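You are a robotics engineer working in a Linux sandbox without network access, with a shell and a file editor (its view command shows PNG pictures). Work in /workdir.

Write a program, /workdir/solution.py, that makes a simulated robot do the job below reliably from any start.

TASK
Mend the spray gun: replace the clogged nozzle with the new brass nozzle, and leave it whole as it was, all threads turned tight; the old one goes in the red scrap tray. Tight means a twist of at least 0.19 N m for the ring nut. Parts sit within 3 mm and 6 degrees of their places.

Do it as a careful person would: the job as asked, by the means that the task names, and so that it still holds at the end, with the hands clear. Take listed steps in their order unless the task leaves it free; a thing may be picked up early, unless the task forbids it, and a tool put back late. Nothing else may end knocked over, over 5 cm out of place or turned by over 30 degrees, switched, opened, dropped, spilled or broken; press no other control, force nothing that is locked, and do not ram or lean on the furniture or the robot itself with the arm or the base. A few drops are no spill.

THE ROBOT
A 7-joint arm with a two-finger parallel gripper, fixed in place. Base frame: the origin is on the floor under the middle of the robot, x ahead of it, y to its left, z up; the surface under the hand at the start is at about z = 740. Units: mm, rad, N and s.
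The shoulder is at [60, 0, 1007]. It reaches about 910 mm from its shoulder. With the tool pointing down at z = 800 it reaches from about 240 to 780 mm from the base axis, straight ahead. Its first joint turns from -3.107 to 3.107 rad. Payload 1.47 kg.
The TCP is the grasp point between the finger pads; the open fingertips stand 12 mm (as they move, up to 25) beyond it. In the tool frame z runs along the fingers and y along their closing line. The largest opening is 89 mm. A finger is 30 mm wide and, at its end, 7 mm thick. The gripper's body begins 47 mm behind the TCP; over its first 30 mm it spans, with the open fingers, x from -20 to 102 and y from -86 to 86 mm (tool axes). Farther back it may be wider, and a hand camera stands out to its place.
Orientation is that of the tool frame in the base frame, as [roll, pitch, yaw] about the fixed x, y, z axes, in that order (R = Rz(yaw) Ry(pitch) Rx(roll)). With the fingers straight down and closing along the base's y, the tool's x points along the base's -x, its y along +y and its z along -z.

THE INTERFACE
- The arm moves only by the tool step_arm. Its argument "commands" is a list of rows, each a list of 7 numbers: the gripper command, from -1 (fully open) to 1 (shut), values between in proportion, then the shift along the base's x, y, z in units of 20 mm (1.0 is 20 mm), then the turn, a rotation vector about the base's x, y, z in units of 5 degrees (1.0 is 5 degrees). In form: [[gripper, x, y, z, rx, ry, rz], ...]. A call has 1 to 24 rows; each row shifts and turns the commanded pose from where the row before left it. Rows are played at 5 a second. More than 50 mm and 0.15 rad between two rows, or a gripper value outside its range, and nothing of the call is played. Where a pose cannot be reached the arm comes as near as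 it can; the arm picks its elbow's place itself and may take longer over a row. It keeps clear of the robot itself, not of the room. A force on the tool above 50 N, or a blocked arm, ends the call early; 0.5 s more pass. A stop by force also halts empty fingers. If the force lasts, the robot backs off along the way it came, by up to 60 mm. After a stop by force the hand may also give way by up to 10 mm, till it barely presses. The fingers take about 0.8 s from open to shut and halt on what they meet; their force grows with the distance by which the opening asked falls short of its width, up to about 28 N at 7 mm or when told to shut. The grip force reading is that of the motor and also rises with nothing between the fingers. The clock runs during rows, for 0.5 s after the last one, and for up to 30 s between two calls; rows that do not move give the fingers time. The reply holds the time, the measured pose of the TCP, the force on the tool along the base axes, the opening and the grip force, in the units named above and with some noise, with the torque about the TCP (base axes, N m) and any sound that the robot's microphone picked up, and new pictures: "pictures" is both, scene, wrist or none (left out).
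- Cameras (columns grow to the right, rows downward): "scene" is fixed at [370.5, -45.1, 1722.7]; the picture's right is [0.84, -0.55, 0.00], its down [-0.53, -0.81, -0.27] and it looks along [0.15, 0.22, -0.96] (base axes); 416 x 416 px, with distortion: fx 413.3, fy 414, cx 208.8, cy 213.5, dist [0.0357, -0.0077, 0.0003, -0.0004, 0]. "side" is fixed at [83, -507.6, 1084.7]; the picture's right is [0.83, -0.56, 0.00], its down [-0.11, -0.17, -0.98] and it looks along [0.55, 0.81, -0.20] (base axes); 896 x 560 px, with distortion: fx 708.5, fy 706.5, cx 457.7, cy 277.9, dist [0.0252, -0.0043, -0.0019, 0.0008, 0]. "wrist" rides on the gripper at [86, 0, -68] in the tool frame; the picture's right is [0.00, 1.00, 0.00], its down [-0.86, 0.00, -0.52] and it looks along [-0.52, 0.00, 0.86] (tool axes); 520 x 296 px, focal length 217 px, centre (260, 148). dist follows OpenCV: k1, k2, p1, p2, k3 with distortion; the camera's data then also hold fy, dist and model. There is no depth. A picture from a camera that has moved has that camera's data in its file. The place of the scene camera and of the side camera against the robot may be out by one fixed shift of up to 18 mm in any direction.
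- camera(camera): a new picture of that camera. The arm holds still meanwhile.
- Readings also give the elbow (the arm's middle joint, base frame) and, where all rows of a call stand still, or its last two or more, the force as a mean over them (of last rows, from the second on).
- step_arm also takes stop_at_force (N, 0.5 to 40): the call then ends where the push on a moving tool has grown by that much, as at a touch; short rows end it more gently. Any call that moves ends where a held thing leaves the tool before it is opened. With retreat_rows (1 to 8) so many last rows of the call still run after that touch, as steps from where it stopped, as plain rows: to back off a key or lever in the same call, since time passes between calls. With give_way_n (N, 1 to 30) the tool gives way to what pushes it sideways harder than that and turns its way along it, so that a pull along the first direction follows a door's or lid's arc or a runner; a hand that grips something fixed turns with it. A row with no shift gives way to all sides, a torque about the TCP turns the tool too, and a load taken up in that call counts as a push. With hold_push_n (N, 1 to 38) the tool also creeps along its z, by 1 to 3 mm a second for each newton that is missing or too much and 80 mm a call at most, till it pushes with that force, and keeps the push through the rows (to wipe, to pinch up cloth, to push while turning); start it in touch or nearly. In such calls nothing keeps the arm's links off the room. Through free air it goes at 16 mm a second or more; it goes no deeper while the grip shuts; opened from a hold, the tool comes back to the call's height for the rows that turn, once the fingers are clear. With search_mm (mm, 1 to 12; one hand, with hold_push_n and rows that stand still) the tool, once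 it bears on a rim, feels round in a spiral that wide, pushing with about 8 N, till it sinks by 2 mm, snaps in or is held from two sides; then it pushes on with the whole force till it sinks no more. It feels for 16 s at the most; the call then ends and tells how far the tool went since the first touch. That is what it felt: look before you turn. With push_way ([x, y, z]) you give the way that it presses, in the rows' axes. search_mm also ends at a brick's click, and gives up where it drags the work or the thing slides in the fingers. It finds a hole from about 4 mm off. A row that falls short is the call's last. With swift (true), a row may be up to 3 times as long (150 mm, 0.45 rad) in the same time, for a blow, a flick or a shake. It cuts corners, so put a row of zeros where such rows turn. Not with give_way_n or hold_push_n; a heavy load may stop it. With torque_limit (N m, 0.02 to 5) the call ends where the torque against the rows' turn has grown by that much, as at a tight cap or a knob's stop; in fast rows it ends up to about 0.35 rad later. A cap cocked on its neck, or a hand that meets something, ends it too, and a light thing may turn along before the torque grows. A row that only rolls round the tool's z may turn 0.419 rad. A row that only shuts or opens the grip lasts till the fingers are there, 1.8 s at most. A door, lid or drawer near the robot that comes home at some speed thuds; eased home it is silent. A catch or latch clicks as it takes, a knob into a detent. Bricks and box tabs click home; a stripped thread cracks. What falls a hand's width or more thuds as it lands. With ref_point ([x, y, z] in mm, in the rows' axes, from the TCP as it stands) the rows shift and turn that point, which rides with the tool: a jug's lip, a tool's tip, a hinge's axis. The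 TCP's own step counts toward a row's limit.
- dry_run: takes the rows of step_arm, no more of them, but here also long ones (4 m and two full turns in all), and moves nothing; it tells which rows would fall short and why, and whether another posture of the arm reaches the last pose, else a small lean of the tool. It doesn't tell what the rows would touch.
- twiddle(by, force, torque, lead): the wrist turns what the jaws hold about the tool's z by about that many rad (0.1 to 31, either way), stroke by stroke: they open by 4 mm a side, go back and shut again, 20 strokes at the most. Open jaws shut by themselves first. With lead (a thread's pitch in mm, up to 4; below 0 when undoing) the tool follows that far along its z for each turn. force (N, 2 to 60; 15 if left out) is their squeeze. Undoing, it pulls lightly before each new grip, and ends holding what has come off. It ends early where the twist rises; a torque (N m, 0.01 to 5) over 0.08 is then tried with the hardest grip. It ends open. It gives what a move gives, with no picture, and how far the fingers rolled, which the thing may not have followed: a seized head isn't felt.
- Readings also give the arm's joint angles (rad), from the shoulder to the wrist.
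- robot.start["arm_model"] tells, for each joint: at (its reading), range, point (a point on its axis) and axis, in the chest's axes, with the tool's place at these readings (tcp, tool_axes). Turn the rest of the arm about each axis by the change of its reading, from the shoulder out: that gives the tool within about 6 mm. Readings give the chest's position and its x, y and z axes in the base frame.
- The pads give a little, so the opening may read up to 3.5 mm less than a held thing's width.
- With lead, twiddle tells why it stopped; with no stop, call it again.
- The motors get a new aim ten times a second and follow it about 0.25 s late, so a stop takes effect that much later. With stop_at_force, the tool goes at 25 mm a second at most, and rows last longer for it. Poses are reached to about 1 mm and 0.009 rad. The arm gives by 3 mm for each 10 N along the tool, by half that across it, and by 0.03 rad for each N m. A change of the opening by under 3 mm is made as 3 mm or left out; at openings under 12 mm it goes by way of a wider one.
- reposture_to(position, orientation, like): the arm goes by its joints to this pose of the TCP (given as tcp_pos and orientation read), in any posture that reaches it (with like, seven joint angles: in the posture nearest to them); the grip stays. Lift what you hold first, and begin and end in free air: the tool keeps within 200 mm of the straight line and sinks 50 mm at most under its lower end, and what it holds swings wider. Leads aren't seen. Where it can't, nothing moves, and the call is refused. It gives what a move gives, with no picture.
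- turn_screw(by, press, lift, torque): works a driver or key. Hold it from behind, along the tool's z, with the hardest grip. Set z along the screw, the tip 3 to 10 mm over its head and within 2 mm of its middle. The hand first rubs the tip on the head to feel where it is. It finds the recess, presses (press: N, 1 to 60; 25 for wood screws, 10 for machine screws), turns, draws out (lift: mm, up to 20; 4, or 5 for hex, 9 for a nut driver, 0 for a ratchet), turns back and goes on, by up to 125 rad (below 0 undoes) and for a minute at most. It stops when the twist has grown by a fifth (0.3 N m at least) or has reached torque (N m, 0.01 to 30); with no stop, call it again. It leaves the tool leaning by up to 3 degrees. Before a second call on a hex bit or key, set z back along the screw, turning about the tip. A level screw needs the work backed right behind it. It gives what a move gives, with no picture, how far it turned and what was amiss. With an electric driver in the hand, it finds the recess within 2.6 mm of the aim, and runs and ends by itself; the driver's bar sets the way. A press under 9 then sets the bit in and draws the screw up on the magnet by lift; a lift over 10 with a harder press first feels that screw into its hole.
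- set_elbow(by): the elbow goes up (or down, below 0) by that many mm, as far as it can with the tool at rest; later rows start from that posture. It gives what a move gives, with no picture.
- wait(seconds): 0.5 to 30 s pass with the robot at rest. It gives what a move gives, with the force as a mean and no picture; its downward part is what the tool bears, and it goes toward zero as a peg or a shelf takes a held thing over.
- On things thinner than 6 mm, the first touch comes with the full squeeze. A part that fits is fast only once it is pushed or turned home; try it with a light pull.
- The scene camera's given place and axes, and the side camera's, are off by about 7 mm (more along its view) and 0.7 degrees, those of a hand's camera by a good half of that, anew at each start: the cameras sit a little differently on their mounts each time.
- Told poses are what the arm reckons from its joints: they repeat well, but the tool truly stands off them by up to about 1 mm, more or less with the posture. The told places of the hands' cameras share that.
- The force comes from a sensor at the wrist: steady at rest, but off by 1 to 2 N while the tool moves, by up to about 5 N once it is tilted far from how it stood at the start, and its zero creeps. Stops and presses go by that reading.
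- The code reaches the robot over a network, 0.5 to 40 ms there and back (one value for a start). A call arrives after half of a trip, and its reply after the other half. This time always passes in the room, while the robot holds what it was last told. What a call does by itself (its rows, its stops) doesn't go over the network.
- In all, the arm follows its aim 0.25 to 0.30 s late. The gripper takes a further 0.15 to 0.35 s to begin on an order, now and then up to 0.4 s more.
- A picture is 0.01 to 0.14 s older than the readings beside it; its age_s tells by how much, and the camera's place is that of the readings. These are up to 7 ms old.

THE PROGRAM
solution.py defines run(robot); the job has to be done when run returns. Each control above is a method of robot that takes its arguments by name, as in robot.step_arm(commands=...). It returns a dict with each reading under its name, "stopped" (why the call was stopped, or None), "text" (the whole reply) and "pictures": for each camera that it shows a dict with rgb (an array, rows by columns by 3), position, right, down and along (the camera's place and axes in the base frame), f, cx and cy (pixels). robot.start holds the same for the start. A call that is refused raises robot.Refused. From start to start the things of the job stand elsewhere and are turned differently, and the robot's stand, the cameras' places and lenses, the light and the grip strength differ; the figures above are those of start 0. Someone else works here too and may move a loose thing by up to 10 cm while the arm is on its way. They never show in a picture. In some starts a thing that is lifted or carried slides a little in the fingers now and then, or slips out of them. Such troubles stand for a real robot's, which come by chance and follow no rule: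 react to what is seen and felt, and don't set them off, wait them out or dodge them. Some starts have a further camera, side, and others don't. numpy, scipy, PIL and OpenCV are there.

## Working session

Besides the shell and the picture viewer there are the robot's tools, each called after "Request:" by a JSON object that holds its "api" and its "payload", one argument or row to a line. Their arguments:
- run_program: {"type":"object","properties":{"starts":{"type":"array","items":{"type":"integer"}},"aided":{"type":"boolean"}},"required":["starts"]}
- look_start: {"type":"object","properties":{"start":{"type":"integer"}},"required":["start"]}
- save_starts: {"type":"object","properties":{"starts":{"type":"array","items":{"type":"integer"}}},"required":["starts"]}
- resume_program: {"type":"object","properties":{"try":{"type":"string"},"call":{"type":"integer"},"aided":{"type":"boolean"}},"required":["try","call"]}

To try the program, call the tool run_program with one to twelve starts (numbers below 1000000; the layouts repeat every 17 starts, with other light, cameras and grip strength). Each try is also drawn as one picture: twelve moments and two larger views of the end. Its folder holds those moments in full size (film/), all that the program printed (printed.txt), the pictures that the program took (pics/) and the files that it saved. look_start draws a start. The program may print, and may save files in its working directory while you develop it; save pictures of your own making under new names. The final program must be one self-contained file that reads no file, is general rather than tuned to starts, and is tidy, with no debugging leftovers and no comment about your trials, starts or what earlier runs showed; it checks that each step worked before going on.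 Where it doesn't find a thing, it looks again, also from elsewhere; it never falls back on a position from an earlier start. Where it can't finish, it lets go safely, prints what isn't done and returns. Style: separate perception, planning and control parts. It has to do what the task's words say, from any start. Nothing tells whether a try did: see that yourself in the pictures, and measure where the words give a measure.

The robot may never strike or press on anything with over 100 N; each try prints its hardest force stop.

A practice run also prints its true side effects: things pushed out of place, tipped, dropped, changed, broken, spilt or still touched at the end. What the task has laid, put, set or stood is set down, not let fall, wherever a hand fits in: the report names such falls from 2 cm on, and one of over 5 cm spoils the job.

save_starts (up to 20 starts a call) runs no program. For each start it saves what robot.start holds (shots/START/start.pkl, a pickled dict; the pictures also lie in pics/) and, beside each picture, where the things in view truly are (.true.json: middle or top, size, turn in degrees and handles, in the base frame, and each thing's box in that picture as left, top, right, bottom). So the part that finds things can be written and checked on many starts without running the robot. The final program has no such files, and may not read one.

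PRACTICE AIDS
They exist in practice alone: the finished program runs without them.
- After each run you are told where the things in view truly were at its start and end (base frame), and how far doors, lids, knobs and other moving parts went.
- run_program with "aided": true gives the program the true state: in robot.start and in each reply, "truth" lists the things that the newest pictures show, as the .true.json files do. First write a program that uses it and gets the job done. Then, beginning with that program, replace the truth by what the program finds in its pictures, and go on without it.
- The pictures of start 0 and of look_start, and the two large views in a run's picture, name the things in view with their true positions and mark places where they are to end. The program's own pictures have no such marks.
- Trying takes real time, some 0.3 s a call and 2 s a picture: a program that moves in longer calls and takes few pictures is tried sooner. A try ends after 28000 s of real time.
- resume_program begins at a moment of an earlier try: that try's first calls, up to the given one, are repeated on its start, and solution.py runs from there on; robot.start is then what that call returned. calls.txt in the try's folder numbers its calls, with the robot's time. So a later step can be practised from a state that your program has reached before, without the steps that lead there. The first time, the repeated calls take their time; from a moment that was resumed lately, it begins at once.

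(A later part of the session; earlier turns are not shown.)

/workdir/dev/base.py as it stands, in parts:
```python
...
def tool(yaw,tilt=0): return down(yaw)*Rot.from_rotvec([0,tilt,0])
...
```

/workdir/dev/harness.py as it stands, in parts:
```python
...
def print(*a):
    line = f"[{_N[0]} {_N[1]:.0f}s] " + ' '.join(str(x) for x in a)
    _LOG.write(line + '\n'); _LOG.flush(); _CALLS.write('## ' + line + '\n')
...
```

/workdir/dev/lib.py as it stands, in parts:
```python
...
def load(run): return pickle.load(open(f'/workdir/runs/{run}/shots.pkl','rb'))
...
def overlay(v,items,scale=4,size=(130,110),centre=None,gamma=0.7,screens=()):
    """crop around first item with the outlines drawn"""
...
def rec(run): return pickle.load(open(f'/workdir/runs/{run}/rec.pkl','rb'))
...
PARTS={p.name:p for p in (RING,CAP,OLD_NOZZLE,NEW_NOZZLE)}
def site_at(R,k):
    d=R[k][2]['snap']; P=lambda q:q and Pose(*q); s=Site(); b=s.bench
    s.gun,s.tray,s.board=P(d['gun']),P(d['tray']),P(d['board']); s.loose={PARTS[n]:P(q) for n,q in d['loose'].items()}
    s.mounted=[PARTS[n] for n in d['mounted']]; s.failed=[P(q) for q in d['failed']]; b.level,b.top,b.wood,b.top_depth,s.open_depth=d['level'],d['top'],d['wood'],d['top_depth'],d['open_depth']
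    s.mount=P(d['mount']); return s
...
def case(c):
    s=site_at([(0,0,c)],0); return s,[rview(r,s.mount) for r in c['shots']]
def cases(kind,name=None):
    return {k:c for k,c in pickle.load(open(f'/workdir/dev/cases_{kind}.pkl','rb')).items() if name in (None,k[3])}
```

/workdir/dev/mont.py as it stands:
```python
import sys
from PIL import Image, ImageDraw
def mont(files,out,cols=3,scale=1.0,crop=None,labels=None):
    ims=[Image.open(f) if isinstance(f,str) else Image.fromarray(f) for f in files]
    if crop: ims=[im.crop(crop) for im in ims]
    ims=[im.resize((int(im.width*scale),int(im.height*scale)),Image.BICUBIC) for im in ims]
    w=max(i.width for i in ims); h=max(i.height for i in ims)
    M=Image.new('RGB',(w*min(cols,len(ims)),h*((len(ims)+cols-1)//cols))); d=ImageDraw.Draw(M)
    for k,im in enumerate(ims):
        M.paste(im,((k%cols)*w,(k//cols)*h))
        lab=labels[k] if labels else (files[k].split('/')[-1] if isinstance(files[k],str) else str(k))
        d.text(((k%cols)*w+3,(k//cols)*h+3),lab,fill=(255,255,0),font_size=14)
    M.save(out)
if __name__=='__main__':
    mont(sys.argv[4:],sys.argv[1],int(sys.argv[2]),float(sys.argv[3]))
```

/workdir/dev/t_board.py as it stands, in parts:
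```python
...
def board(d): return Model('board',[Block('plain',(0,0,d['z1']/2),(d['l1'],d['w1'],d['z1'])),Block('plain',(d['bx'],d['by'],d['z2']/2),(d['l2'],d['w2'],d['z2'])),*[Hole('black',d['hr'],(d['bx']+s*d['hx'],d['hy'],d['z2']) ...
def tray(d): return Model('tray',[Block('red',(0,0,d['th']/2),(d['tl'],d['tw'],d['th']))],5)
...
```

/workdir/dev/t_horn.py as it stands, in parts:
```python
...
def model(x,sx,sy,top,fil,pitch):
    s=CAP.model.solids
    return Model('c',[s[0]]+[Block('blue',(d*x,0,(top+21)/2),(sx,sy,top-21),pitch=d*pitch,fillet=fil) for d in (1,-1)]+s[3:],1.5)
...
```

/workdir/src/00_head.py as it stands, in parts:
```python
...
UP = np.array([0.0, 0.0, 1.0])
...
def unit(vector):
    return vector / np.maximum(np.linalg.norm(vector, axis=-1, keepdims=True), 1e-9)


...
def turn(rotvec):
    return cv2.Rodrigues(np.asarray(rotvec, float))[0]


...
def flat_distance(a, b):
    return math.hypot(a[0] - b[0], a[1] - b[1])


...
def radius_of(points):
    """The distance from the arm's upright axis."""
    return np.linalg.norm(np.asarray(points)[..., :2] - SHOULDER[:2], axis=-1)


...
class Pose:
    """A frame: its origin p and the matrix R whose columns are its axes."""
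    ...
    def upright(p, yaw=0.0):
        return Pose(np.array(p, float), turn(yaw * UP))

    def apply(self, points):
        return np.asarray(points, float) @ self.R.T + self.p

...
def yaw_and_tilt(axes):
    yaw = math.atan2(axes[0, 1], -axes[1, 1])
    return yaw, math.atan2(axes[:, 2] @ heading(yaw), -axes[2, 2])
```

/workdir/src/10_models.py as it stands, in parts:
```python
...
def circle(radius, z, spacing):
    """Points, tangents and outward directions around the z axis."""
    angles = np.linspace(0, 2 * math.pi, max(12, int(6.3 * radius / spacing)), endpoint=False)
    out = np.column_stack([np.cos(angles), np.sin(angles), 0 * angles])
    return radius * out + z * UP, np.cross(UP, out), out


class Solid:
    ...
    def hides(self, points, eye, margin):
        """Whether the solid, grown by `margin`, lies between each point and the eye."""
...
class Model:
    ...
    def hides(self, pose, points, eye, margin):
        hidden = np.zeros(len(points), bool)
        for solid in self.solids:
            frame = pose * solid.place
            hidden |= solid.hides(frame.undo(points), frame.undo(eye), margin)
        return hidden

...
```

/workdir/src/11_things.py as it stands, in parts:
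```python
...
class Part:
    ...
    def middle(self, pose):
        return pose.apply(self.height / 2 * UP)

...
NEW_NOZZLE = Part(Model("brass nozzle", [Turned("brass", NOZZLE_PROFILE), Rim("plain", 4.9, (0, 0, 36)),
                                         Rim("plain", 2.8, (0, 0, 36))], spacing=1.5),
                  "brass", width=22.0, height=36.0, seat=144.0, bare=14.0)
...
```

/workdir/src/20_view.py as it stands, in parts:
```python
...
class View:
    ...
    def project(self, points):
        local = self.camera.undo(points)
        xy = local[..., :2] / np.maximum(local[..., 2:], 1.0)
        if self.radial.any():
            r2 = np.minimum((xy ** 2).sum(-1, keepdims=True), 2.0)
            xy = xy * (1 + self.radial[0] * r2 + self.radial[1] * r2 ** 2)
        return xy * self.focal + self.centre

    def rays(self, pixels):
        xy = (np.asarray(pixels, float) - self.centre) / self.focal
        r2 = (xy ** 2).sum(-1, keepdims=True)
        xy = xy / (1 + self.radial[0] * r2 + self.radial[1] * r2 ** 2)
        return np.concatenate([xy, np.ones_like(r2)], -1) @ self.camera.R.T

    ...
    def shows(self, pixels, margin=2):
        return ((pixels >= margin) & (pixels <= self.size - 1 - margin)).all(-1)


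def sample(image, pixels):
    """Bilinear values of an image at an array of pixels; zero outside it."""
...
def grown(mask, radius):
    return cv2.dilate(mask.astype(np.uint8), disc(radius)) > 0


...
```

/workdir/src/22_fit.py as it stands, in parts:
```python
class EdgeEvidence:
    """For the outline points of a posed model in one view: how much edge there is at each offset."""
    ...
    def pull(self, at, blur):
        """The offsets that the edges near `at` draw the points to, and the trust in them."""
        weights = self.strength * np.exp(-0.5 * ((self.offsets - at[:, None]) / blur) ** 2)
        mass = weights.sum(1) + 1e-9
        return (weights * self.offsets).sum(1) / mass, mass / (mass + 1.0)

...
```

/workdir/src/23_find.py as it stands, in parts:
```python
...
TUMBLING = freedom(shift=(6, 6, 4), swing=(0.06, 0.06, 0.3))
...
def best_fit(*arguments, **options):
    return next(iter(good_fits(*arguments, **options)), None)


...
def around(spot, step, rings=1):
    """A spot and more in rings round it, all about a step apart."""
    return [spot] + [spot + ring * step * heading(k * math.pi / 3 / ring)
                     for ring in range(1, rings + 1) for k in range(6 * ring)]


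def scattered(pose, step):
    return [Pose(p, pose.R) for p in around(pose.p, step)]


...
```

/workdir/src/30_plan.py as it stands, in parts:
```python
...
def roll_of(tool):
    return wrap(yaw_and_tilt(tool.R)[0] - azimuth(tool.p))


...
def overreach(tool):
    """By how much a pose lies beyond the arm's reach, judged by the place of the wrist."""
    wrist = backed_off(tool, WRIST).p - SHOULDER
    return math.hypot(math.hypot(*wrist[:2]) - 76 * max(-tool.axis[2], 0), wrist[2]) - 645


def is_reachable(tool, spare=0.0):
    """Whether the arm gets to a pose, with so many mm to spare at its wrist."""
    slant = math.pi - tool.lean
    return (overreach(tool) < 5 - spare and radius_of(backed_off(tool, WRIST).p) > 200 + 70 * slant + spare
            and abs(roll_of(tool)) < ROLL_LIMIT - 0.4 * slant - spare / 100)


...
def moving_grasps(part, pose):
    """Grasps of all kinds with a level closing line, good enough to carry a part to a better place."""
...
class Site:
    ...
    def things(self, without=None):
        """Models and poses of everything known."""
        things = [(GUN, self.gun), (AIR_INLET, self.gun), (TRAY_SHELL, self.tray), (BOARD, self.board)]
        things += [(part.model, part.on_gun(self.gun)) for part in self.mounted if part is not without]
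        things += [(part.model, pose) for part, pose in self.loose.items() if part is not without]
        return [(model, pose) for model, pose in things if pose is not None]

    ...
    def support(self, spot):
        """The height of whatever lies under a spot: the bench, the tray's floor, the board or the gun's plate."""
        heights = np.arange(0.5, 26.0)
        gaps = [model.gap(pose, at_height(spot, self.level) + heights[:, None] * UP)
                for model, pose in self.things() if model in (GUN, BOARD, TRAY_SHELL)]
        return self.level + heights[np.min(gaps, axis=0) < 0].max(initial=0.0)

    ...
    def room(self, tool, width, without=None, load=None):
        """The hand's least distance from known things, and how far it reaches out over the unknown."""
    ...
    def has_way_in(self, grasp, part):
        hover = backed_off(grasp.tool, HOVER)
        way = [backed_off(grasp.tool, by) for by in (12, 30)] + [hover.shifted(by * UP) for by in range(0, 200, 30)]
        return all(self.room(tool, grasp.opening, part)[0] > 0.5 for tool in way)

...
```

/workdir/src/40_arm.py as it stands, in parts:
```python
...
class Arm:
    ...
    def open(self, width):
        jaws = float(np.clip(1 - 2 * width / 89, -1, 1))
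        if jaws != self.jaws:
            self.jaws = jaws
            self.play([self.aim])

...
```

```bash
cd /workdir/dev && cat > v7.py <<'E'
from lib import *
C=cases('examine'); out=pickle.load(open('ends.pkl','rb')); ims=[]
for k,o,f in sorted(out,key=lambda q:abs(q[1][0][0]-q[1][1][0]))[int(sys.argv[1]):int(sys.argv[2])]:
    s,V=case(C[k]); part=PARTS[k[3]]; o=sorted(o,key=lambda q:-q[0]); print(k[:2],[round(q[0],2) for q in o])
    P=[Pose(*q[2:]) for q in o]
    for v in V:
        c=v.project(part.middle(P[0]))
        ims+=[overlay(v,it,scale=4,size=(60,60),centre=c,gamma=0.8) for it in ([(part.model,P[0])],[(part.model,P[1])])]
        ims.insert(-2,cv2.resize(np.clip(v.rgb[int(c[1])-30:int(c[1])+30,int(c[0])-30:int(c[0])+30],0,255).astype(np.uint8),(240,240),interpolation=cv2.INTER_CUBIC))
mont(ims,'/workdir/pics/a.png',6)
E
python3 v7.py 0 5
```

```text
('017_start15', 147) [np.float64(0.61), np.float64(0.59)]
('018_start26', 24) [np.float64(0.58), np.float64(0.56)]
('021_start48', 225) [np.float64(0.64), np.float64(0.61)]
('018_start28', 25) [np.float64(0.53), np.float64(0.5)]
('021_start45', 24) [np.float64(0.54), np.float64(0.5)]
```

View /workdir/pics/a.png

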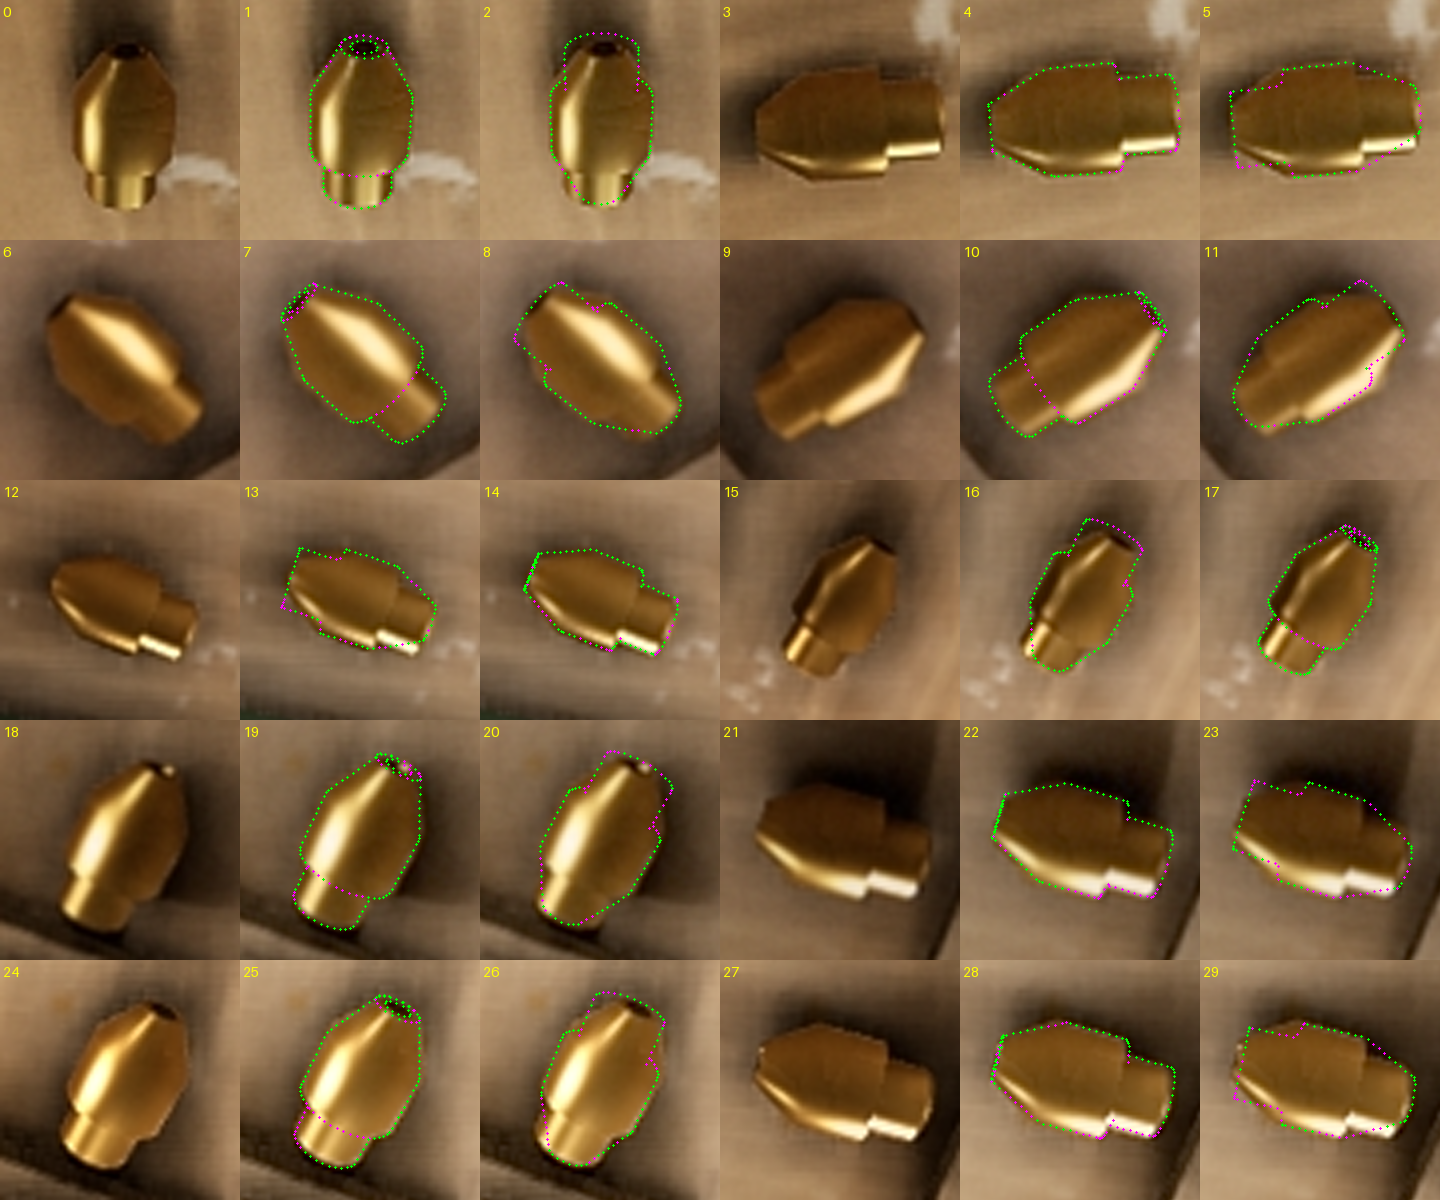

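```bash
cd /workdir/dev && cat ../src/20_view.py | sed -n 1,117p; cat > t_iou.py <<'E'
from lib import *
def overlap(part,pose,views,screens=()):
    x,y=np.meshgrid(*[np.arange(-45,45,1.2)]*2); both=either=0
    for view in views:
        eye=view.camera.p; middle=part.middle(pose)
        points=middle+30*unit(middle-eye)+np.column_stack([x.ravel(),y.ravel()])@view.camera.R.T[:2]
        inside=part.model.hides(pose,points,eye,0)
        pixels=view.project(points)
        seen=sample(getattr(view.colours,part.colour),pixels)
        near=grown(inside.reshape(x.shape),4).ravel()&view.shows(pixels)
        both+=np.minimum(seen,inside)[near].sum(); either+=np.maximum(seen,inside)[near].sum()
    return both/either
if __name__=='__main__':
  C=cases('examine'); out=pickle.load(open('ends.pkl','rb'))
  for k,o,f in out:
    if 'brass' not in k[3]: continue
    s,V=case(C[k]); part=PARTS[k[3]]; o=sorted(o,key=lambda q:-q[0]); t=time.time()
    I=[overlap(part,Pose(*q[2:]),V) for q in o]; print(k[:2],'%.2f %.2f  iou %.3f %.3f  d %.3f'%(o[0][0],o[1][0],*I,I[0]-I[1]),round(time.time()-t,2))
E
python3 t_iou.py
```

```text
# ============================================================================
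# Perception
# ============================================================================

class View:
    """A picture with its camera.  `mount` corrects the told place of the hand camera."""

    def __init__(self, picture, tool=None, width=None):
        self.rgb = np.asarray(picture["rgb"], np.float32)[..., :3]
        axes = np.column_stack([picture[k] for k in ("right", "down", "along")]).astype(float)
        self.told = Pose(np.array(picture["position"], float), Rotation.from_matrix(axes).as_matrix())
        self.camera = self.told
        self.focal = np.array([picture["f"], picture.get("fy", picture["f"])], float)
        self.centre = np.array([picture["cx"], picture["cy"]], float) - 0.5
        self.radial = np.array(picture.get("dist", (0.0, 0.0)), float)[:2]
        self.size = np.array(self.rgb.shape[1::-1])
        self.tool, self.width = tool, width
        self.colours = Colours(self.rgb)

    def remount(self, mount):
        self.camera = self.told * mount
        return self

    def project(self, points):
        local = self.camera.undo(points)
        xy = local[..., :2] / np.maximum(local[..., 2:], 1.0)
        if self.radial.any():
            r2 = np.minimum((xy ** 2).sum(-1, keepdims=True), 2.0)
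            xy = xy * (1 + self.radial[0] * r2 + self.radial[1] * r2 ** 2)
        return xy * self.focal + self.centre

    def rays(self, pixels):
        xy = (np.asarray(pixels, float) - self.centre) / self.focal
        r2 = (xy ** 2).sum(-1, keepdims=True)
        xy = xy / (1 + self.radial[0] * r2 + self.radial[1] * r2 ** 2)
        return np.concatenate([xy, np.ones_like(r2)], -1) @ self.camera.R.T

    def on_level(self, pixels, z):
        """Where the pixels' rays meet the level plane at height z."""
        rays = self.rays(pixels)
        return self.camera.p + rays * (z - self.camera.p[2]) / np.minimum(rays[..., 2:], -0.02)

    def clear(self):
        """The pixels that the robot's own fingers don't cover."""
        covered = np.zeros(self.rgb.shape[:2], np.uint8)
        for block in fingers(self.width).solids if self.tool else ():
            corners = (self.tool * block.place).apply(list(itertools.product(*zip(block.low, block.high))))
            cv2.fillConvexPoly(covered, cv2.convexHull(self.project(corners).astype(np.int32)), 1)
        return ~grown(covered, 3)

    def shows(self, pixels, margin=2):
        return ((pixels >= margin) & (pixels <= self.size - 1 - margin)).all(-1)


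def sample(image, pixels):
    """Bilinear values of an image at an array of pixels; zero outside it."""
    flat = np.asarray(pixels, np.float32).reshape(-1, 2)
    count = len(flat)
    rows = np.resize(flat, (count // 1024 + 1, 1024, 2)) if count > 1024 else flat[None]
    values = cv2.remap(image, rows, None, cv2.INTER_LINEAR, borderMode=cv2.BORDER_CONSTANT)
    return values.reshape((-1,) + image.shape[2:])[:count].reshape(pixels.shape[:-1] + image.shape[2:])


def disc(radius):
    return cv2.getStructuringElement(cv2.MORPH_ELLIPSE, (2 * radius + 1, 2 * radius + 1))


def opened(mask, radius):
    return cv2.morphologyEx(mask.astype(np.uint8), cv2.MORPH_OPEN, disc(radius)) > 0


def grown(mask, radius):
    return cv2.dilate(mask.astype(np.uint8), disc(radius)) > 0


def ramp(value, low, high):
    return np.clip((value - low) / (high - low), 0, 1).astype(np.float32)


class Colours:
    """Soft colour classes (0 to 1) of a picture, relative to the bench's wood in it."""

    def __init__(self, rgb):
        self.log = np.log(cv2.GaussianBlur(rgb, (0, 0), 0.7) + 10)
        red, green, blue = np.moveaxis(self.log, -1, 0)
        warm, yellow, light = red - green, green - blue, self.log.mean(-1)
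        likely = (warm > 0.02) & (warm < 0.45) & (yellow > 0.12) & (yellow < 0.65) & (light > 4.2)
        if likely.mean() < 0.02:
            likely = np.ones_like(likely)
        warm, yellow, light = (c - np.median(c[likely]) for c in (warm, yellow, light))
        self.green = ramp(warm, -0.25, -0.40) * ramp(yellow, -0.42, -0.32)
        self.blue = ramp(yellow, -0.48, -0.64) * ramp(warm, -0.25, -0.42)
        self.red = ramp(warm, 0.28, 0.48) * ramp(yellow, 0.05, -0.10)
        self.brass = ramp(yellow, 0.14, 0.36) * ramp(warm, -0.22, -0.12)
        self.black = ramp(light, -0.85, -1.25) * (1 - self.blue) * (1 - self.brass) * (1 - self.red)
        self.beige = ramp(np.abs(warm + 0.04), 0.30, 0.20) * ramp(np.abs(yellow + 0.08), 0.38, 0.28) * (1 - self.black)
        self.changed = np.zeros_like(light)
        self.wood = (ramp(np.abs(warm), 0.22, 0.14) * ramp(yellow, -0.24, -0.16)
                     * ramp(yellow, 0.32, 0.22) * ramp(light, -1.0, -0.75))


def mark_changes(view, earlier, level):
    """Marks the beige things in a view that an earlier one from the same place doesn't show.  Shadows count little."""
    pixels = np.dstack(np.meshgrid(np.arange(view.size[0]), np.arange(view.size[1])))
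    before = earlier.project(view.on_level(pixels, level))
    usable = earlier.clear & ~grown(np.maximum(earlier.colours.black, earlier.colours.blue) > 0.5, 2)
    valid = view.clear & (sample(usable.astype(np.float32), before) > 0.99) & earlier.shows(before, 6)
    change = cv2.GaussianBlur(view.colours.log - sample(earlier.colours.log, before), (0, 0), 1.0)
    change -= np.median(change[valid], axis=0)
    change -= cv2.GaussianBlur(np.clip(change, -0.08, 0.08) * valid[..., None], (0, 0), 15)
    lighter = change.mean(-1)
    size = np.max([lighter, -0.4 * lighter, 1.5 * np.ptp(change, axis=-1)], axis=0)
    view.colours.changed = ramp(cv2.GaussianBlur(size, (0, 0), 1.2), 0.06, 0.16) * valid * view.colours.beige
    return view


('015_start5', 24) 0.55 0.51  iou 0.711 0.682  d 0.029 0.02
('015_start5', 118) 0.59 0.51  iou 0.774 0.741  d 0.033 0.01
('015_start5', 129) 0.60 0.49  iou 0.759 0.724  d 0.035 0.01
('017_start11', 24) 0.56 0.43  iou 0.766 0.746  d 0.020 0.01
('017_start11', 126) 0.62 0.45  iou 0.807 0.762  d 0.044 0.01
('017_start11', 139) 0.60 0.45  iou 0.802 0.772  d 0.030 0.01
('017_start13', 24) 0.60 0.42  iou 0.674 0.675  d -0.001 0.01
('017_start13', 119) 0.57 0.45  iou 0.755 0.744  d 0.010 0.01
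('017_start13', 131) 0.67 0.48  iou 0.810 0.782  d 0.029 0.01
('017_start15', 120) 0.63 0.49  iou 0.860 0.827  d 0.033 0.02
('017_start15', 135) 0.64 0.55  iou 0.837 0.817  d 0.020 0.02
('017_start15', 147) 0.61 0.59  iou 0.820 0.798  d 0.022 0.02
('017_start16', 167) 0.73 0.40  iou 0.751 0.701  d 0.051 0.01
('017_start16', 181) 0.61 0.44  iou 0.746 0.719  d 0.027 0.01
('017_start18', 112) 0.66 0.53  iou 0.830 0.797  d 0.033 0.01
('017_start18', 128) 0.73 0.51  iou 0.786 0.772  d 0.014 0.01
('017_start9', 24) 0.61 0.50  iou 0.763 0.740  d 0.022 0.01
('017_start9', 116) 0.54 0.48  iou 0.788 0.765  d 0.022 0.01
('017_start9', 133) 0.60 0.48  iou 0.844 0.820  d 0.024 0.01
('018_start22', 24) 0.59 0.54  iou 0.774 0.744  d 0.030 0.01
('018_start26', 24) 0.58 0.56  iou 0.785 0.777  d 0.008 0.01
('018_start28', 25) 0.53 0.50  iou 0.728 0.702  d 0.027 0.01
('018_start28', 142) 0.53 0.40  iou 0.737 0.698  d 0.039 0.01
('018_start28', 177) 0.63 0.47  iou 0.706 0.695  d 0.012 0.01
('018_start28', 191) 0.63 0.46  iou 0.748 0.749  d -0.001 0.01
('018_start30', 24) 0.67 0.45  iou 0.705 0.685  d 0.020 0.01
('020_start39', 24) 0.59 0.52  iou 0.778 0.750  d 0.027 0.02
('020_start39', 112) 0.55 0.45  iou 0.783 0.747  d 0.036 0.01
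('021_start40', 160) 0.62 0.45  iou 0.693 0.684  d 0.009 0.01
('021_start43', 25) 0.65 0.56  iou 0.779 0.751  d 0.029 0.01
('021_start43', 126) 0.58 0.53  iou 0.789 0.759  d 0.029 0.01
('021_start45', 24) 0.54 0.50  iou 0.723 0.705  d 0.019 0.01
('021_start47', 24) 0.62 0.43  iou 0.716 0.718  d -0.003 0.01
('021_start47', 150) 0.66 0.44  iou 0.752 0.734  d 0.017 0.01
('021_start47', 181) 0.68 0.53  iou 0.855 0.815  d 0.040 0.01
('021_start47', 196) 0.57 0.46  iou 0.775 0.750  d 0.025 0.01
('021_start48', 225) 0.64 0.61  iou 0.838 0.863  d -0.025 0.02
('021_start48', 322) 0.70 0.40  iou 0.739 0.712  d 0.027 0.01
('021_start48', 336) 0.70 0.43  iou 0.735 0.709  d 0.025 0.01
```

```bash
cd /workdir/dev && cat > t_sil.py <<'E'
from lib import *
def sil(model,pose,views,screens):
    S=[]
    for view in views:
        e=EdgeEvidence(model,pose,view,screens,3); eye=view.camera.p
        beyond=eye+view.rays(e.pixels+1.0*e.normals)*400
        S.append(e.support()[~model.hides(pose,beyond,eye,0)])
    S=np.concatenate(S); return S.mean(),(S>0.25).mean()
if __name__=='__main__':
  C=cases('examine'); out=pickle.load(open('ends.pkl','rb'))
  for k,o,f in out:
    if 'brass' not in k[3]: continue
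    s,V=case(C[k]); part=PARTS[k[3]]; o=sorted(o,key=lambda q:-q[0]); t=time.time()
    I=[sil(part.model,Pose(*q[2:]),V,s.things(part)) for q in o]; print(k[:2],'%.2f %.2f  sil %.2f %.2f  d %.2f  frac d %.2f'%(o[0][0],o[1][0],I[0][0],I[1][0],I[0][0]-I[1][0],I[0][1]-I[1][1]))
E
python3 t_sil.py
```

```text
('015_start5', 24) 0.55 0.51  sil 0.65 0.53  d 0.12  frac d 0.15
('015_start5', 118) 0.59 0.51  sil 0.67 0.53  d 0.14  frac d 0.15
('015_start5', 129) 0.60 0.49  sil 0.67 0.51  d 0.16  frac d 0.17
('017_start11', 24) 0.56 0.43  sil 0.62 0.47  d 0.15  frac d 0.20
('017_start11', 126) 0.62 0.45  sil 0.69 0.48  d 0.21  frac d 0.24
('017_start11', 139) 0.60 0.45  sil 0.67 0.49  d 0.18  frac d 0.17
('017_start13', 24) 0.60 0.42  sil 0.62 0.49  d 0.13  frac d 0.12
('017_start13', 119) 0.57 0.45  sil 0.60 0.51  d 0.09  frac d 0.06
('017_start13', 131) 0.67 0.48  sil 0.72 0.54  d 0.18  frac d 0.16
('017_start15', 120) 0.63 0.49  sil 0.70 0.55  d 0.15  frac d 0.16
('017_start15', 135) 0.64 0.55  sil 0.71 0.57  d 0.14  frac d 0.16
('017_start15', 147) 0.61 0.59  sil 0.67 0.63  d 0.04  frac d 0.03
('017_start16', 167) 0.73 0.40  sil 0.75 0.49  d 0.27  frac d 0.22
('017_start16', 181) 0.61 0.44  sil 0.64 0.50  d 0.14  frac d 0.15
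('017_start18', 112) 0.66 0.53  sil 0.72 0.55  d 0.17  frac d 0.27
('017_start18', 128) 0.73 0.51  sil 0.75 0.57  d 0.18  frac d 0.16
('017_start9', 24) 0.61 0.50  sil 0.68 0.52  d 0.16  frac d 0.20
('017_start9', 116) 0.54 0.48  sil 0.59 0.50  d 0.09  frac d 0.10
('017_start9', 133) 0.60 0.48  sil 0.67 0.50  d 0.17  frac d 0.17
('018_start22', 24) 0.59 0.54  sil 0.69 0.57  d 0.13  frac d 0.19
('018_start26', 24) 0.58 0.56  sil 0.70 0.59  d 0.11  frac d 0.12
('018_start28', 25) 0.53 0.50  sil 0.60 0.52  d 0.08  frac d 0.15
('018_start28', 142) 0.53 0.40  sil 0.59 0.42  d 0.18  frac d 0.18
('018_start28', 177) 0.63 0.47  sil 0.65 0.54  d 0.12  frac d 0.10
('018_start28', 191) 0.63 0.46  sil 0.66 0.53  d 0.12  frac d 0.12
('018_start30', 24) 0.67 0.45  sil 0.70 0.52  d 0.18  frac d 0.15
('020_start39', 24) 0.59 0.52  sil 0.69 0.55  d 0.14  frac d 0.20
('020_start39', 112) 0.55 0.45  sil 0.61 0.48  d 0.14  frac d 0.17
('021_start40', 160) 0.62 0.45  sil 0.64 0.48  d 0.16  frac d 0.15
('021_start43', 25) 0.65 0.56  sil 0.73 0.58  d 0.16  frac d 0.16
('021_start43', 126) 0.58 0.53  sil 0.64 0.55  d 0.09  frac d 0.14
('021_start45', 24) 0.54 0.50  sil 0.61 0.52  d 0.09  frac d 0.08
('021_start47', 24) 0.62 0.43  sil 0.64 0.49  d 0.15  frac d 0.11
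('021_start47', 150) 0.66 0.44  sil 0.69 0.50  d 0.18  frac d 0.17
('021_start47', 181) 0.68 0.53  sil 0.76 0.56  d 0.21  frac d 0.24
('021_start47', 196) 0.57 0.46  sil 0.64 0.48  d 0.15  frac d 0.17
('021_start48', 225) 0.64 0.61  sil 0.66 0.68  d -0.01  frac d -0.07
('021_start48', 322) 0.70 0.40  sil 0.72 0.46  d 0.26  frac d 0.21
('021_start48', 336) 0.70 0.43  sil 0.73 0.49  d 0.24  frac d 0.23
```

```bash
cd /workdir/dev && cat > t_sil2.py <<'E'
from lib import *
def misfit(model,pose,views,screens,blur,pw):
    O,T=[],[]
    for view in views:
        e=EdgeEvidence(model,pose,view,screens,3); eye=view.camera.p
        beyond=eye+view.rays(e.pixels+1.0*e.normals)*400; m=~model.hides(pose,beyond,eye,0)
        e.strength=e.strength**pw
        o,t=e.pull(np.zeros(len(m)),blur); O.append(o[m]); T.append(t[m])
    O,T=np.concatenate(O),np.concatenate(T); return (np.abs(O)*T).sum()/T.sum()
if __name__=='__main__':
  C=cases('examine'); out=pickle.load(open('ends.pkl','rb')); D=[]
  for k,o,f in out:
    if 'brass' not in k[3]: continue
    s,V=case(C[k]); part=PARTS[k[3]]; o=sorted(o,key=lambda q:-q[0])
    if k[:2]==('021_start48',225): o=o[::-1]
    row=[]
    for blur,pw in ((1.5,1),(2.5,1),(2.5,3),(5,3)):
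        I=[misfit(part.model,Pose(*q[2:]),V,s.things(part),blur,pw) for q in o]; row.append(I[1]/I[0])
    print(k[:2],np.array(I),np.array(row)); D.append(row)
  print(np.sort(D,axis=0)[:4].T,np.median(D,axis=0))
E
python3 t_sil2.py | tail -48
```

```text
('015_start5', 24) [0.56 0.96] [1.75 1.67 1.8  1.73]
('015_start5', 118) [0.61 1.  ] [1.67 1.63 1.67 1.65]
('015_start5', 129) [0.57 1.06] [2.   1.89 1.96 1.86]
('017_start11', 24) [0.69 1.12] [1.75 1.63 1.66 1.63]
('017_start11', 126) [0.72 1.15] [1.68 1.53 1.68 1.6 ]
('017_start11', 139) [0.7  1.13] [1.58 1.55 1.63 1.61]
('017_start13', 24) [0.82 1.1 ] [1.04 1.18 1.29 1.33]
('017_start13', 119) [0.68 1.04] [1.36 1.39 1.53 1.53]
('017_start13', 131) [0.56 1.05] [1.51 1.51 1.85 1.87]
('017_start15', 120) [0.76 1.12] [1.62 1.63 1.51 1.48]
('017_start15', 135) [0.7  0.98] [1.43 1.37 1.43 1.39]
('017_start15', 147) [0.62 0.89] [1.35 1.36 1.46 1.45]
('017_start16', 167) [0.51 1.09] [1.66 1.75 2.06 2.12]
('017_start16', 181) [0.71 1.16] [1.45 1.53 1.61 1.63]
('017_start18', 112) [0.53 1.03] [1.67 1.79 1.84 1.92]
('017_start18', 128) [0.69 1.03] [1.4  1.39 1.49 1.5 ]
('017_start9', 24) [0.7  1.14] [1.76 1.66 1.7  1.63]
('017_start9', 116) [0.77 1.23] [1.48 1.52 1.61 1.61]
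('017_start9', 133) [0.69 1.14] [1.54 1.54 1.67 1.67]
('018_start22', 24) [0.6  0.99] [1.64 1.62 1.69 1.65]
('018_start26', 24) [0.63 1.04] [1.41 1.46 1.61 1.65]
('018_start28', 25) [0.74 1.21] [1.73 1.69 1.65 1.63]
('018_start28', 142) [0.81 1.22] [1.52 1.51 1.53 1.51]
('018_start28', 177) [0.76 1.15] [1.2  1.38 1.46 1.5 ]
('018_start28', 191) [0.66 1.04] [1.43 1.45 1.58 1.58]
('018_start30', 24) [0.67 0.97] [1.3  1.39 1.43 1.46]
('020_start39', 24) [0.62 1.03] [1.69 1.68 1.7  1.67]
('020_start39', 112) [0.86 1.25] [1.41 1.43 1.47 1.46]
('021_start40', 160) [0.63 1.05] [1.41 1.51 1.6  1.67]
('021_start43', 25) [0.64 1.08] [1.73 1.64 1.76 1.7 ]
('021_start43', 126) [0.73 1.15] [1.46 1.48 1.57 1.57]
('021_start45', 24) [0.66 1.05] [1.53 1.56 1.59 1.6 ]
('021_start47', 24) [0.71 1.11] [1.29 1.39 1.55 1.57]
('021_start47', 150) [0.6  1.07] [1.55 1.62 1.77 1.78]
('021_start47', 181) [0.66 1.17] [1.6  1.64 1.79 1.76]
('021_start47', 196) [0.71 1.16] [1.5  1.59 1.64 1.64]
('021_start48', 225) [0.79 0.96] [1.25 1.22 1.22 1.21]
('021_start48', 322) [0.63 1.09] [1.59 1.61 1.74 1.73]
('021_start48', 336) [0.6  1.06] [1.65 1.64 1.77 1.76]
[[1.04 1.2  1.25 1.29]
 [1.18 1.22 1.36 1.37]
 [1.22 1.29 1.43 1.43]
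 [1.21 1.33 1.39 1.45]] [1.53 1.54 1.63 1.63]
```

```bash
cd /workdir/dev && cat > t_sil3.py <<'E'
from lib import *
from t_sil2 import misfit
from multiprocessing import Pool
def one(kc):
    k,c=kc; s,V=case(c); part=PARTS[k[3]]; t=c['truth']
    up=Pose.upright(np.array(t['centre'])+[0,0,s.level-740-18])
    F=[best_fit(part.model,scattered(p,3),V,TUMBLING,reach=4,screens=s.things(part),pivot=18) for p in (up,up*Pose(35*UP,turn([0,math.pi,0])))]
    return k,t['tilt'],t['centre'][2],[f.support for f in F],[misfit(part.model,f.pose,V,s.things(part),5,3) for f in F]
if __name__=='__main__':
    C={k:c for k,c in cases('examine').items() if 'brass' in k[3] and c['truth'] and abs(c['truth']['tilt']-90)>70 and flat_distance(c['spot'],c['truth']['centre'])<35 and c['truth']['centre'][2]<790}
    out=Pool(2).map(one,C.items(),2)
    print(len(out))
    for k,t,z,S,M in sorted(out,key=lambda o:o[4][1]/o[4][0])[:22]: print(k[:2],t,z,np.array(S),np.array(M),round(M[1]/M[0],2))
E
time python3 t_sil3.py
```

```text
67
('015_start1', 24) 0 758.0 [0.64 0.68] [0.55 0.5 ] 0.92
('020_start35', 24) 0 758.0 [0.63 0.68] [0.51 0.51] 1.0
('017_start18', 24) 0 758.0 [0.65 0.68] [0.53 0.53] 1.0
('021_start48', 273) 180 758.0 [0.56 0.7 ] [0.66 0.66] 1.0
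('021_start48', 239) 180 758.0 [0.54 0.66] [0.63 0.66] 1.05
('021_start48', 306) 180 758.0 [0.58 0.67] [0.61 0.65] 1.06
('018_start25', 24) 0 758.0 [0.61 0.58] [0.65 0.69] 1.07
('016_start7', 24) 0 758.0 [0.63 0.62] [0.54 0.58] 1.07
('020_start33', 24) 0 758.0 [0.63 0.6 ] [0.59 0.63] 1.08
('017_start12', 26) 0 767.0 [0.67 0.66] [0.57 0.62] 1.09
('021_start41', 126) 0 758.0 [0.63 0.6 ] [0.51 0.56] 1.11
('021_start41', 24) 0 758.0 [0.62 0.58] [0.51 0.63] 1.24
('015_start0', 24) 0 758.0 [0.63 0.61] [0.54 0.66] 1.24
('018_start24', 24) 0 758.0 [0.68 0.64] [0.44 0.54] 1.25
('018_start32', 24) 0 758.0 [0.69 0.58] [0.54 0.68] 1.27
('021_start43', 140) 0 758.0 [0.69 0.64] [0.46 0.59] 1.28
('018_start23', 24) 0 758.0 [0.63 0.58] [0.61 0.79] 1.28
('021_start49', 24) 0 758.0 [0.63 0.61] [0.58 0.74] 1.29
('016_start6', 24) 0 758.0 [0.66 0.58] [0.6  0.77] 1.3
('021_start43', 151) 0 758.0 [0.69 0.65] [0.45 0.59] 1.3
('021_start44', 24) 0 767.0 [0.61 0.6 ] [0.63 0.82] 1.31
('021_start51', 24) 0 758.0 [0.6  0.56] [0.51 0.67] 1.31
real	0m20.496s
user	0m39.736s
sys	0m0.344s
```

```bash
cd /workdir/dev && cat > v8.py <<'E'
from lib import *
C=cases('examine'); ims=[]
for key in sys.argv[1:]:
    run,k=key.split(':'); k,c=next((q,c) for q,c in C.items() if q[:2]==(run,int(k)))
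    s,V=case(c)
    for v in V: ims.append(overlay(v,[],scale=5,size=(50,56),centre=v.project(np.array(c['truth']['centre'],float)),gamma=0.8))
mont(ims,'/workdir/pics/a.png',6)
E
python3 v8.py 021_start48:239 021_start48:273 021_start48:306 015_start1:24 020_start35:24 016_start7:24
```

```text
(no output)
```

View /workdir/pics/a.png

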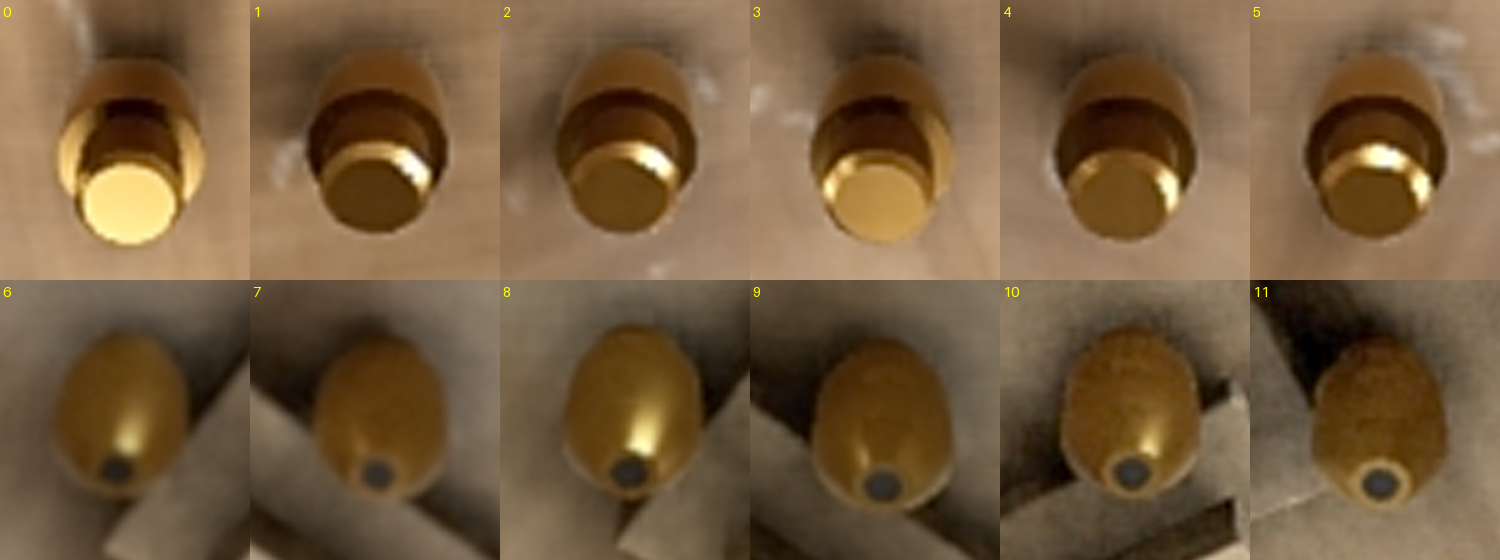

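```bash
cd /workdir/dev && cat > t_tip.py <<'E'
from lib import *
from multiprocessing import Pool
def one(kc):
    k,c=kc; s,V=case(c); part=PARTS[k[3]]; t=c['truth']
    up=Pose.upright(np.array(t['centre'])+[0,0,s.level-740-18])
    f=best_fit(part.model,scattered(up,3),V,TUMBLING,reach=4,screens=s.things(part),pivot=18)
    out=[]
    for v in V:
        px=v.project(f.pose.apply(around(36*UP,1.0,2)))
        b=sample(v.colours.brass,px); L=sample(v.colours.log,px); y=L[:,1]-L[:,2]
        Lb=sample(v.colours.log,v.project(f.pose.apply(circle(6.5,33,1)[0])))
        out.append((b.min(),b.mean(),y.min()-np.median(Lb[:,1]-Lb[:,2])))
    return k,t['tilt'],np.array(out)
if __name__=='__main__':
    C={k:c for k,c in cases('examine').items() if 'brass' in k[3] and c['truth'] and abs(c['truth']['tilt']-90)>70 and flat_distance(c['spot'],c['truth']['centre'])<35 and c['truth']['centre'][2]<790}
    out=Pool(2).map(one,C.items(),2)
    for k,t,o in sorted(out,key=lambda o:-o[2][:,0].mean())[:12]: print(k[:2],t,o.T.ravel())
    print(np.sort([o[2][:,2].mean() for o in out])[::-1][:12])
E
python3 t_tip.py
```

```text
('021_start48', 273) 180 [1.   1.   1.   1.   0.33 0.07]
('021_start48', 306) 180 [1.   1.   1.   1.   0.25 0.38]
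('021_start48', 239) 180 [ 0.25  1.    0.42  1.   -0.08  0.26]
('015_start0', 24) 0 [ 0.    0.    0.2   0.1  -0.73 -0.7 ]
('015_start0', 111) 0 [ 0.    0.    0.12  0.21 -0.66 -0.74]
('015_start1', 24) 0 [ 0.    0.    0.5   0.12 -0.47 -0.63]
('015_start5', 143) 0 [ 0.    0.    0.15  0.1  -0.56 -0.65]
('016_start2', 26) 0 [ 0.    0.    0.15  0.06 -0.82 -0.71]
('016_start2', 113) 0 [ 0.    0.    0.05  0.13 -0.68 -0.8 ]
('016_start3', 24) 7 [ 0.    0.    0.07  0.   -0.66 -0.66]
('016_start4', 24) 0 [ 0.    0.    0.33  0.36 -0.69 -0.63]
('016_start6', 24) 0 [ 0.    0.    0.2   0.09 -0.64 -0.56]
[ 0.32  0.2   0.09 -0.5  -0.53 -0.55 -0.55 -0.58 -0.6  -0.6  -0.6  -0.6 ]
```

```bash
cd /workdir/dev && cat > e7.py <<'E'
from lib import *
R=rec('021_start40'); s=site_at(R,161); part=NEW_NOZZLE; pose=s.loose[part]
print(pose.p,pose.axis,radius_of(pose.p),s.gun.p,s.gun.yaw,s.tray.p,s.board and s.board.p)
G=moving_grasps(part,pose); print(len(G))
for g in G:
    if is_reachable(g.tool): print(g.width,round(roll_of(g.tool),2),round(math.degrees(yaw_and_tilt(g.tool.R)[1])),round(overreach(g.tool)),np.array(s.room(g.tool,g.width+7,part)),s.has_way_in(g,part))
E
python3 e7.py | head -40; sed -n '/^\[117 /,/^\[200 /p' ../runs/021_start48/log.txt | cut -c1-160
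```

```text
[771.61 291.69 747.47] [-0.46  0.88  0.11] 769.0778683050897 [661.86 263.4  740.32] -2.151662059909229 [569.13  28.32 740.26] [585.07 502.97 740.26]
144
36.0 0.07 20 -40 [-16.37   6.34] False
36.0 0.07 20 -34 [-13.6   12.14] False
36.0 0.07 20 -35 [-12.45  10.6 ] False
36.0 0.07 20 -29 [-13.23  17.73] False
36.0 0.07 20 -30 [-11.21  16.17] False
36.0 0.07 20 -31 [-9.16 14.71] False
36.0 0.07 36 -90 [-13.61   0.  ] False
36.0 0.07 36 -85 [-13.85   0.  ] False
36.0 0.07 36 -86 [-12.57   0.  ] False
36.0 0.07 55 -120 [-17.36   0.  ] False
36.0 0.07 55 -122 [-18.79   0.  ] False
36.0 0.07 55 -125 [-17.77   0.  ] False
[117 229s] the clogged nozzle has slipped out; putting that right
[121 235s] head clogged nozzle [519.8 196.3 739.5] None
[125 241s] examine clogged nozzle [513.4 184.  739.1] None
[127 254s] tray (array([-1.9, -2. , -0. ]), 0.6)
[127 254s] scrap 0.0
[142 286s] examine clogged nozzle [385.  238.  739.1] None
[146 308s] examine clogged nozzle [352.  241.  739.1] None
[150 328s] examine clogged nozzle [403.  199.  739.1] None
[154 348s] examine clogged nozzle [394.  271.  739.1] None
[158 367s] examine clogged nozzle [355.  298.  739.1] None
[160 383s] tray (array([2.7, 4.5, 0. ]), 0.63)
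[160 383s] scrap 0.0
[176 417s] examine clogged nozzle [385.  241.  739.1] None
[180 436s] examine clogged nozzle [352.  241.  739.1] None
[184 455s] examine clogged nozzle [403.  199.  739.1] None
[188 473s] examine clogged nozzle [394.  271.  739.1] None
[192 492s] examine clogged nozzle [358.  298.  739.1] None
[196 512s] head clogged nozzle [519.7 196.1 739.5] None
[196 512s] the clogged nozzle can't be found
[198 516s] tray (array([-0.1, -0.3,  0. ]), 0.66)
[198 516s] scrap 0.0
[200 522s] pick axial brass nozzle [0. 0. 0.] None -1.83 0 36.0 [6.6 0. ]
```

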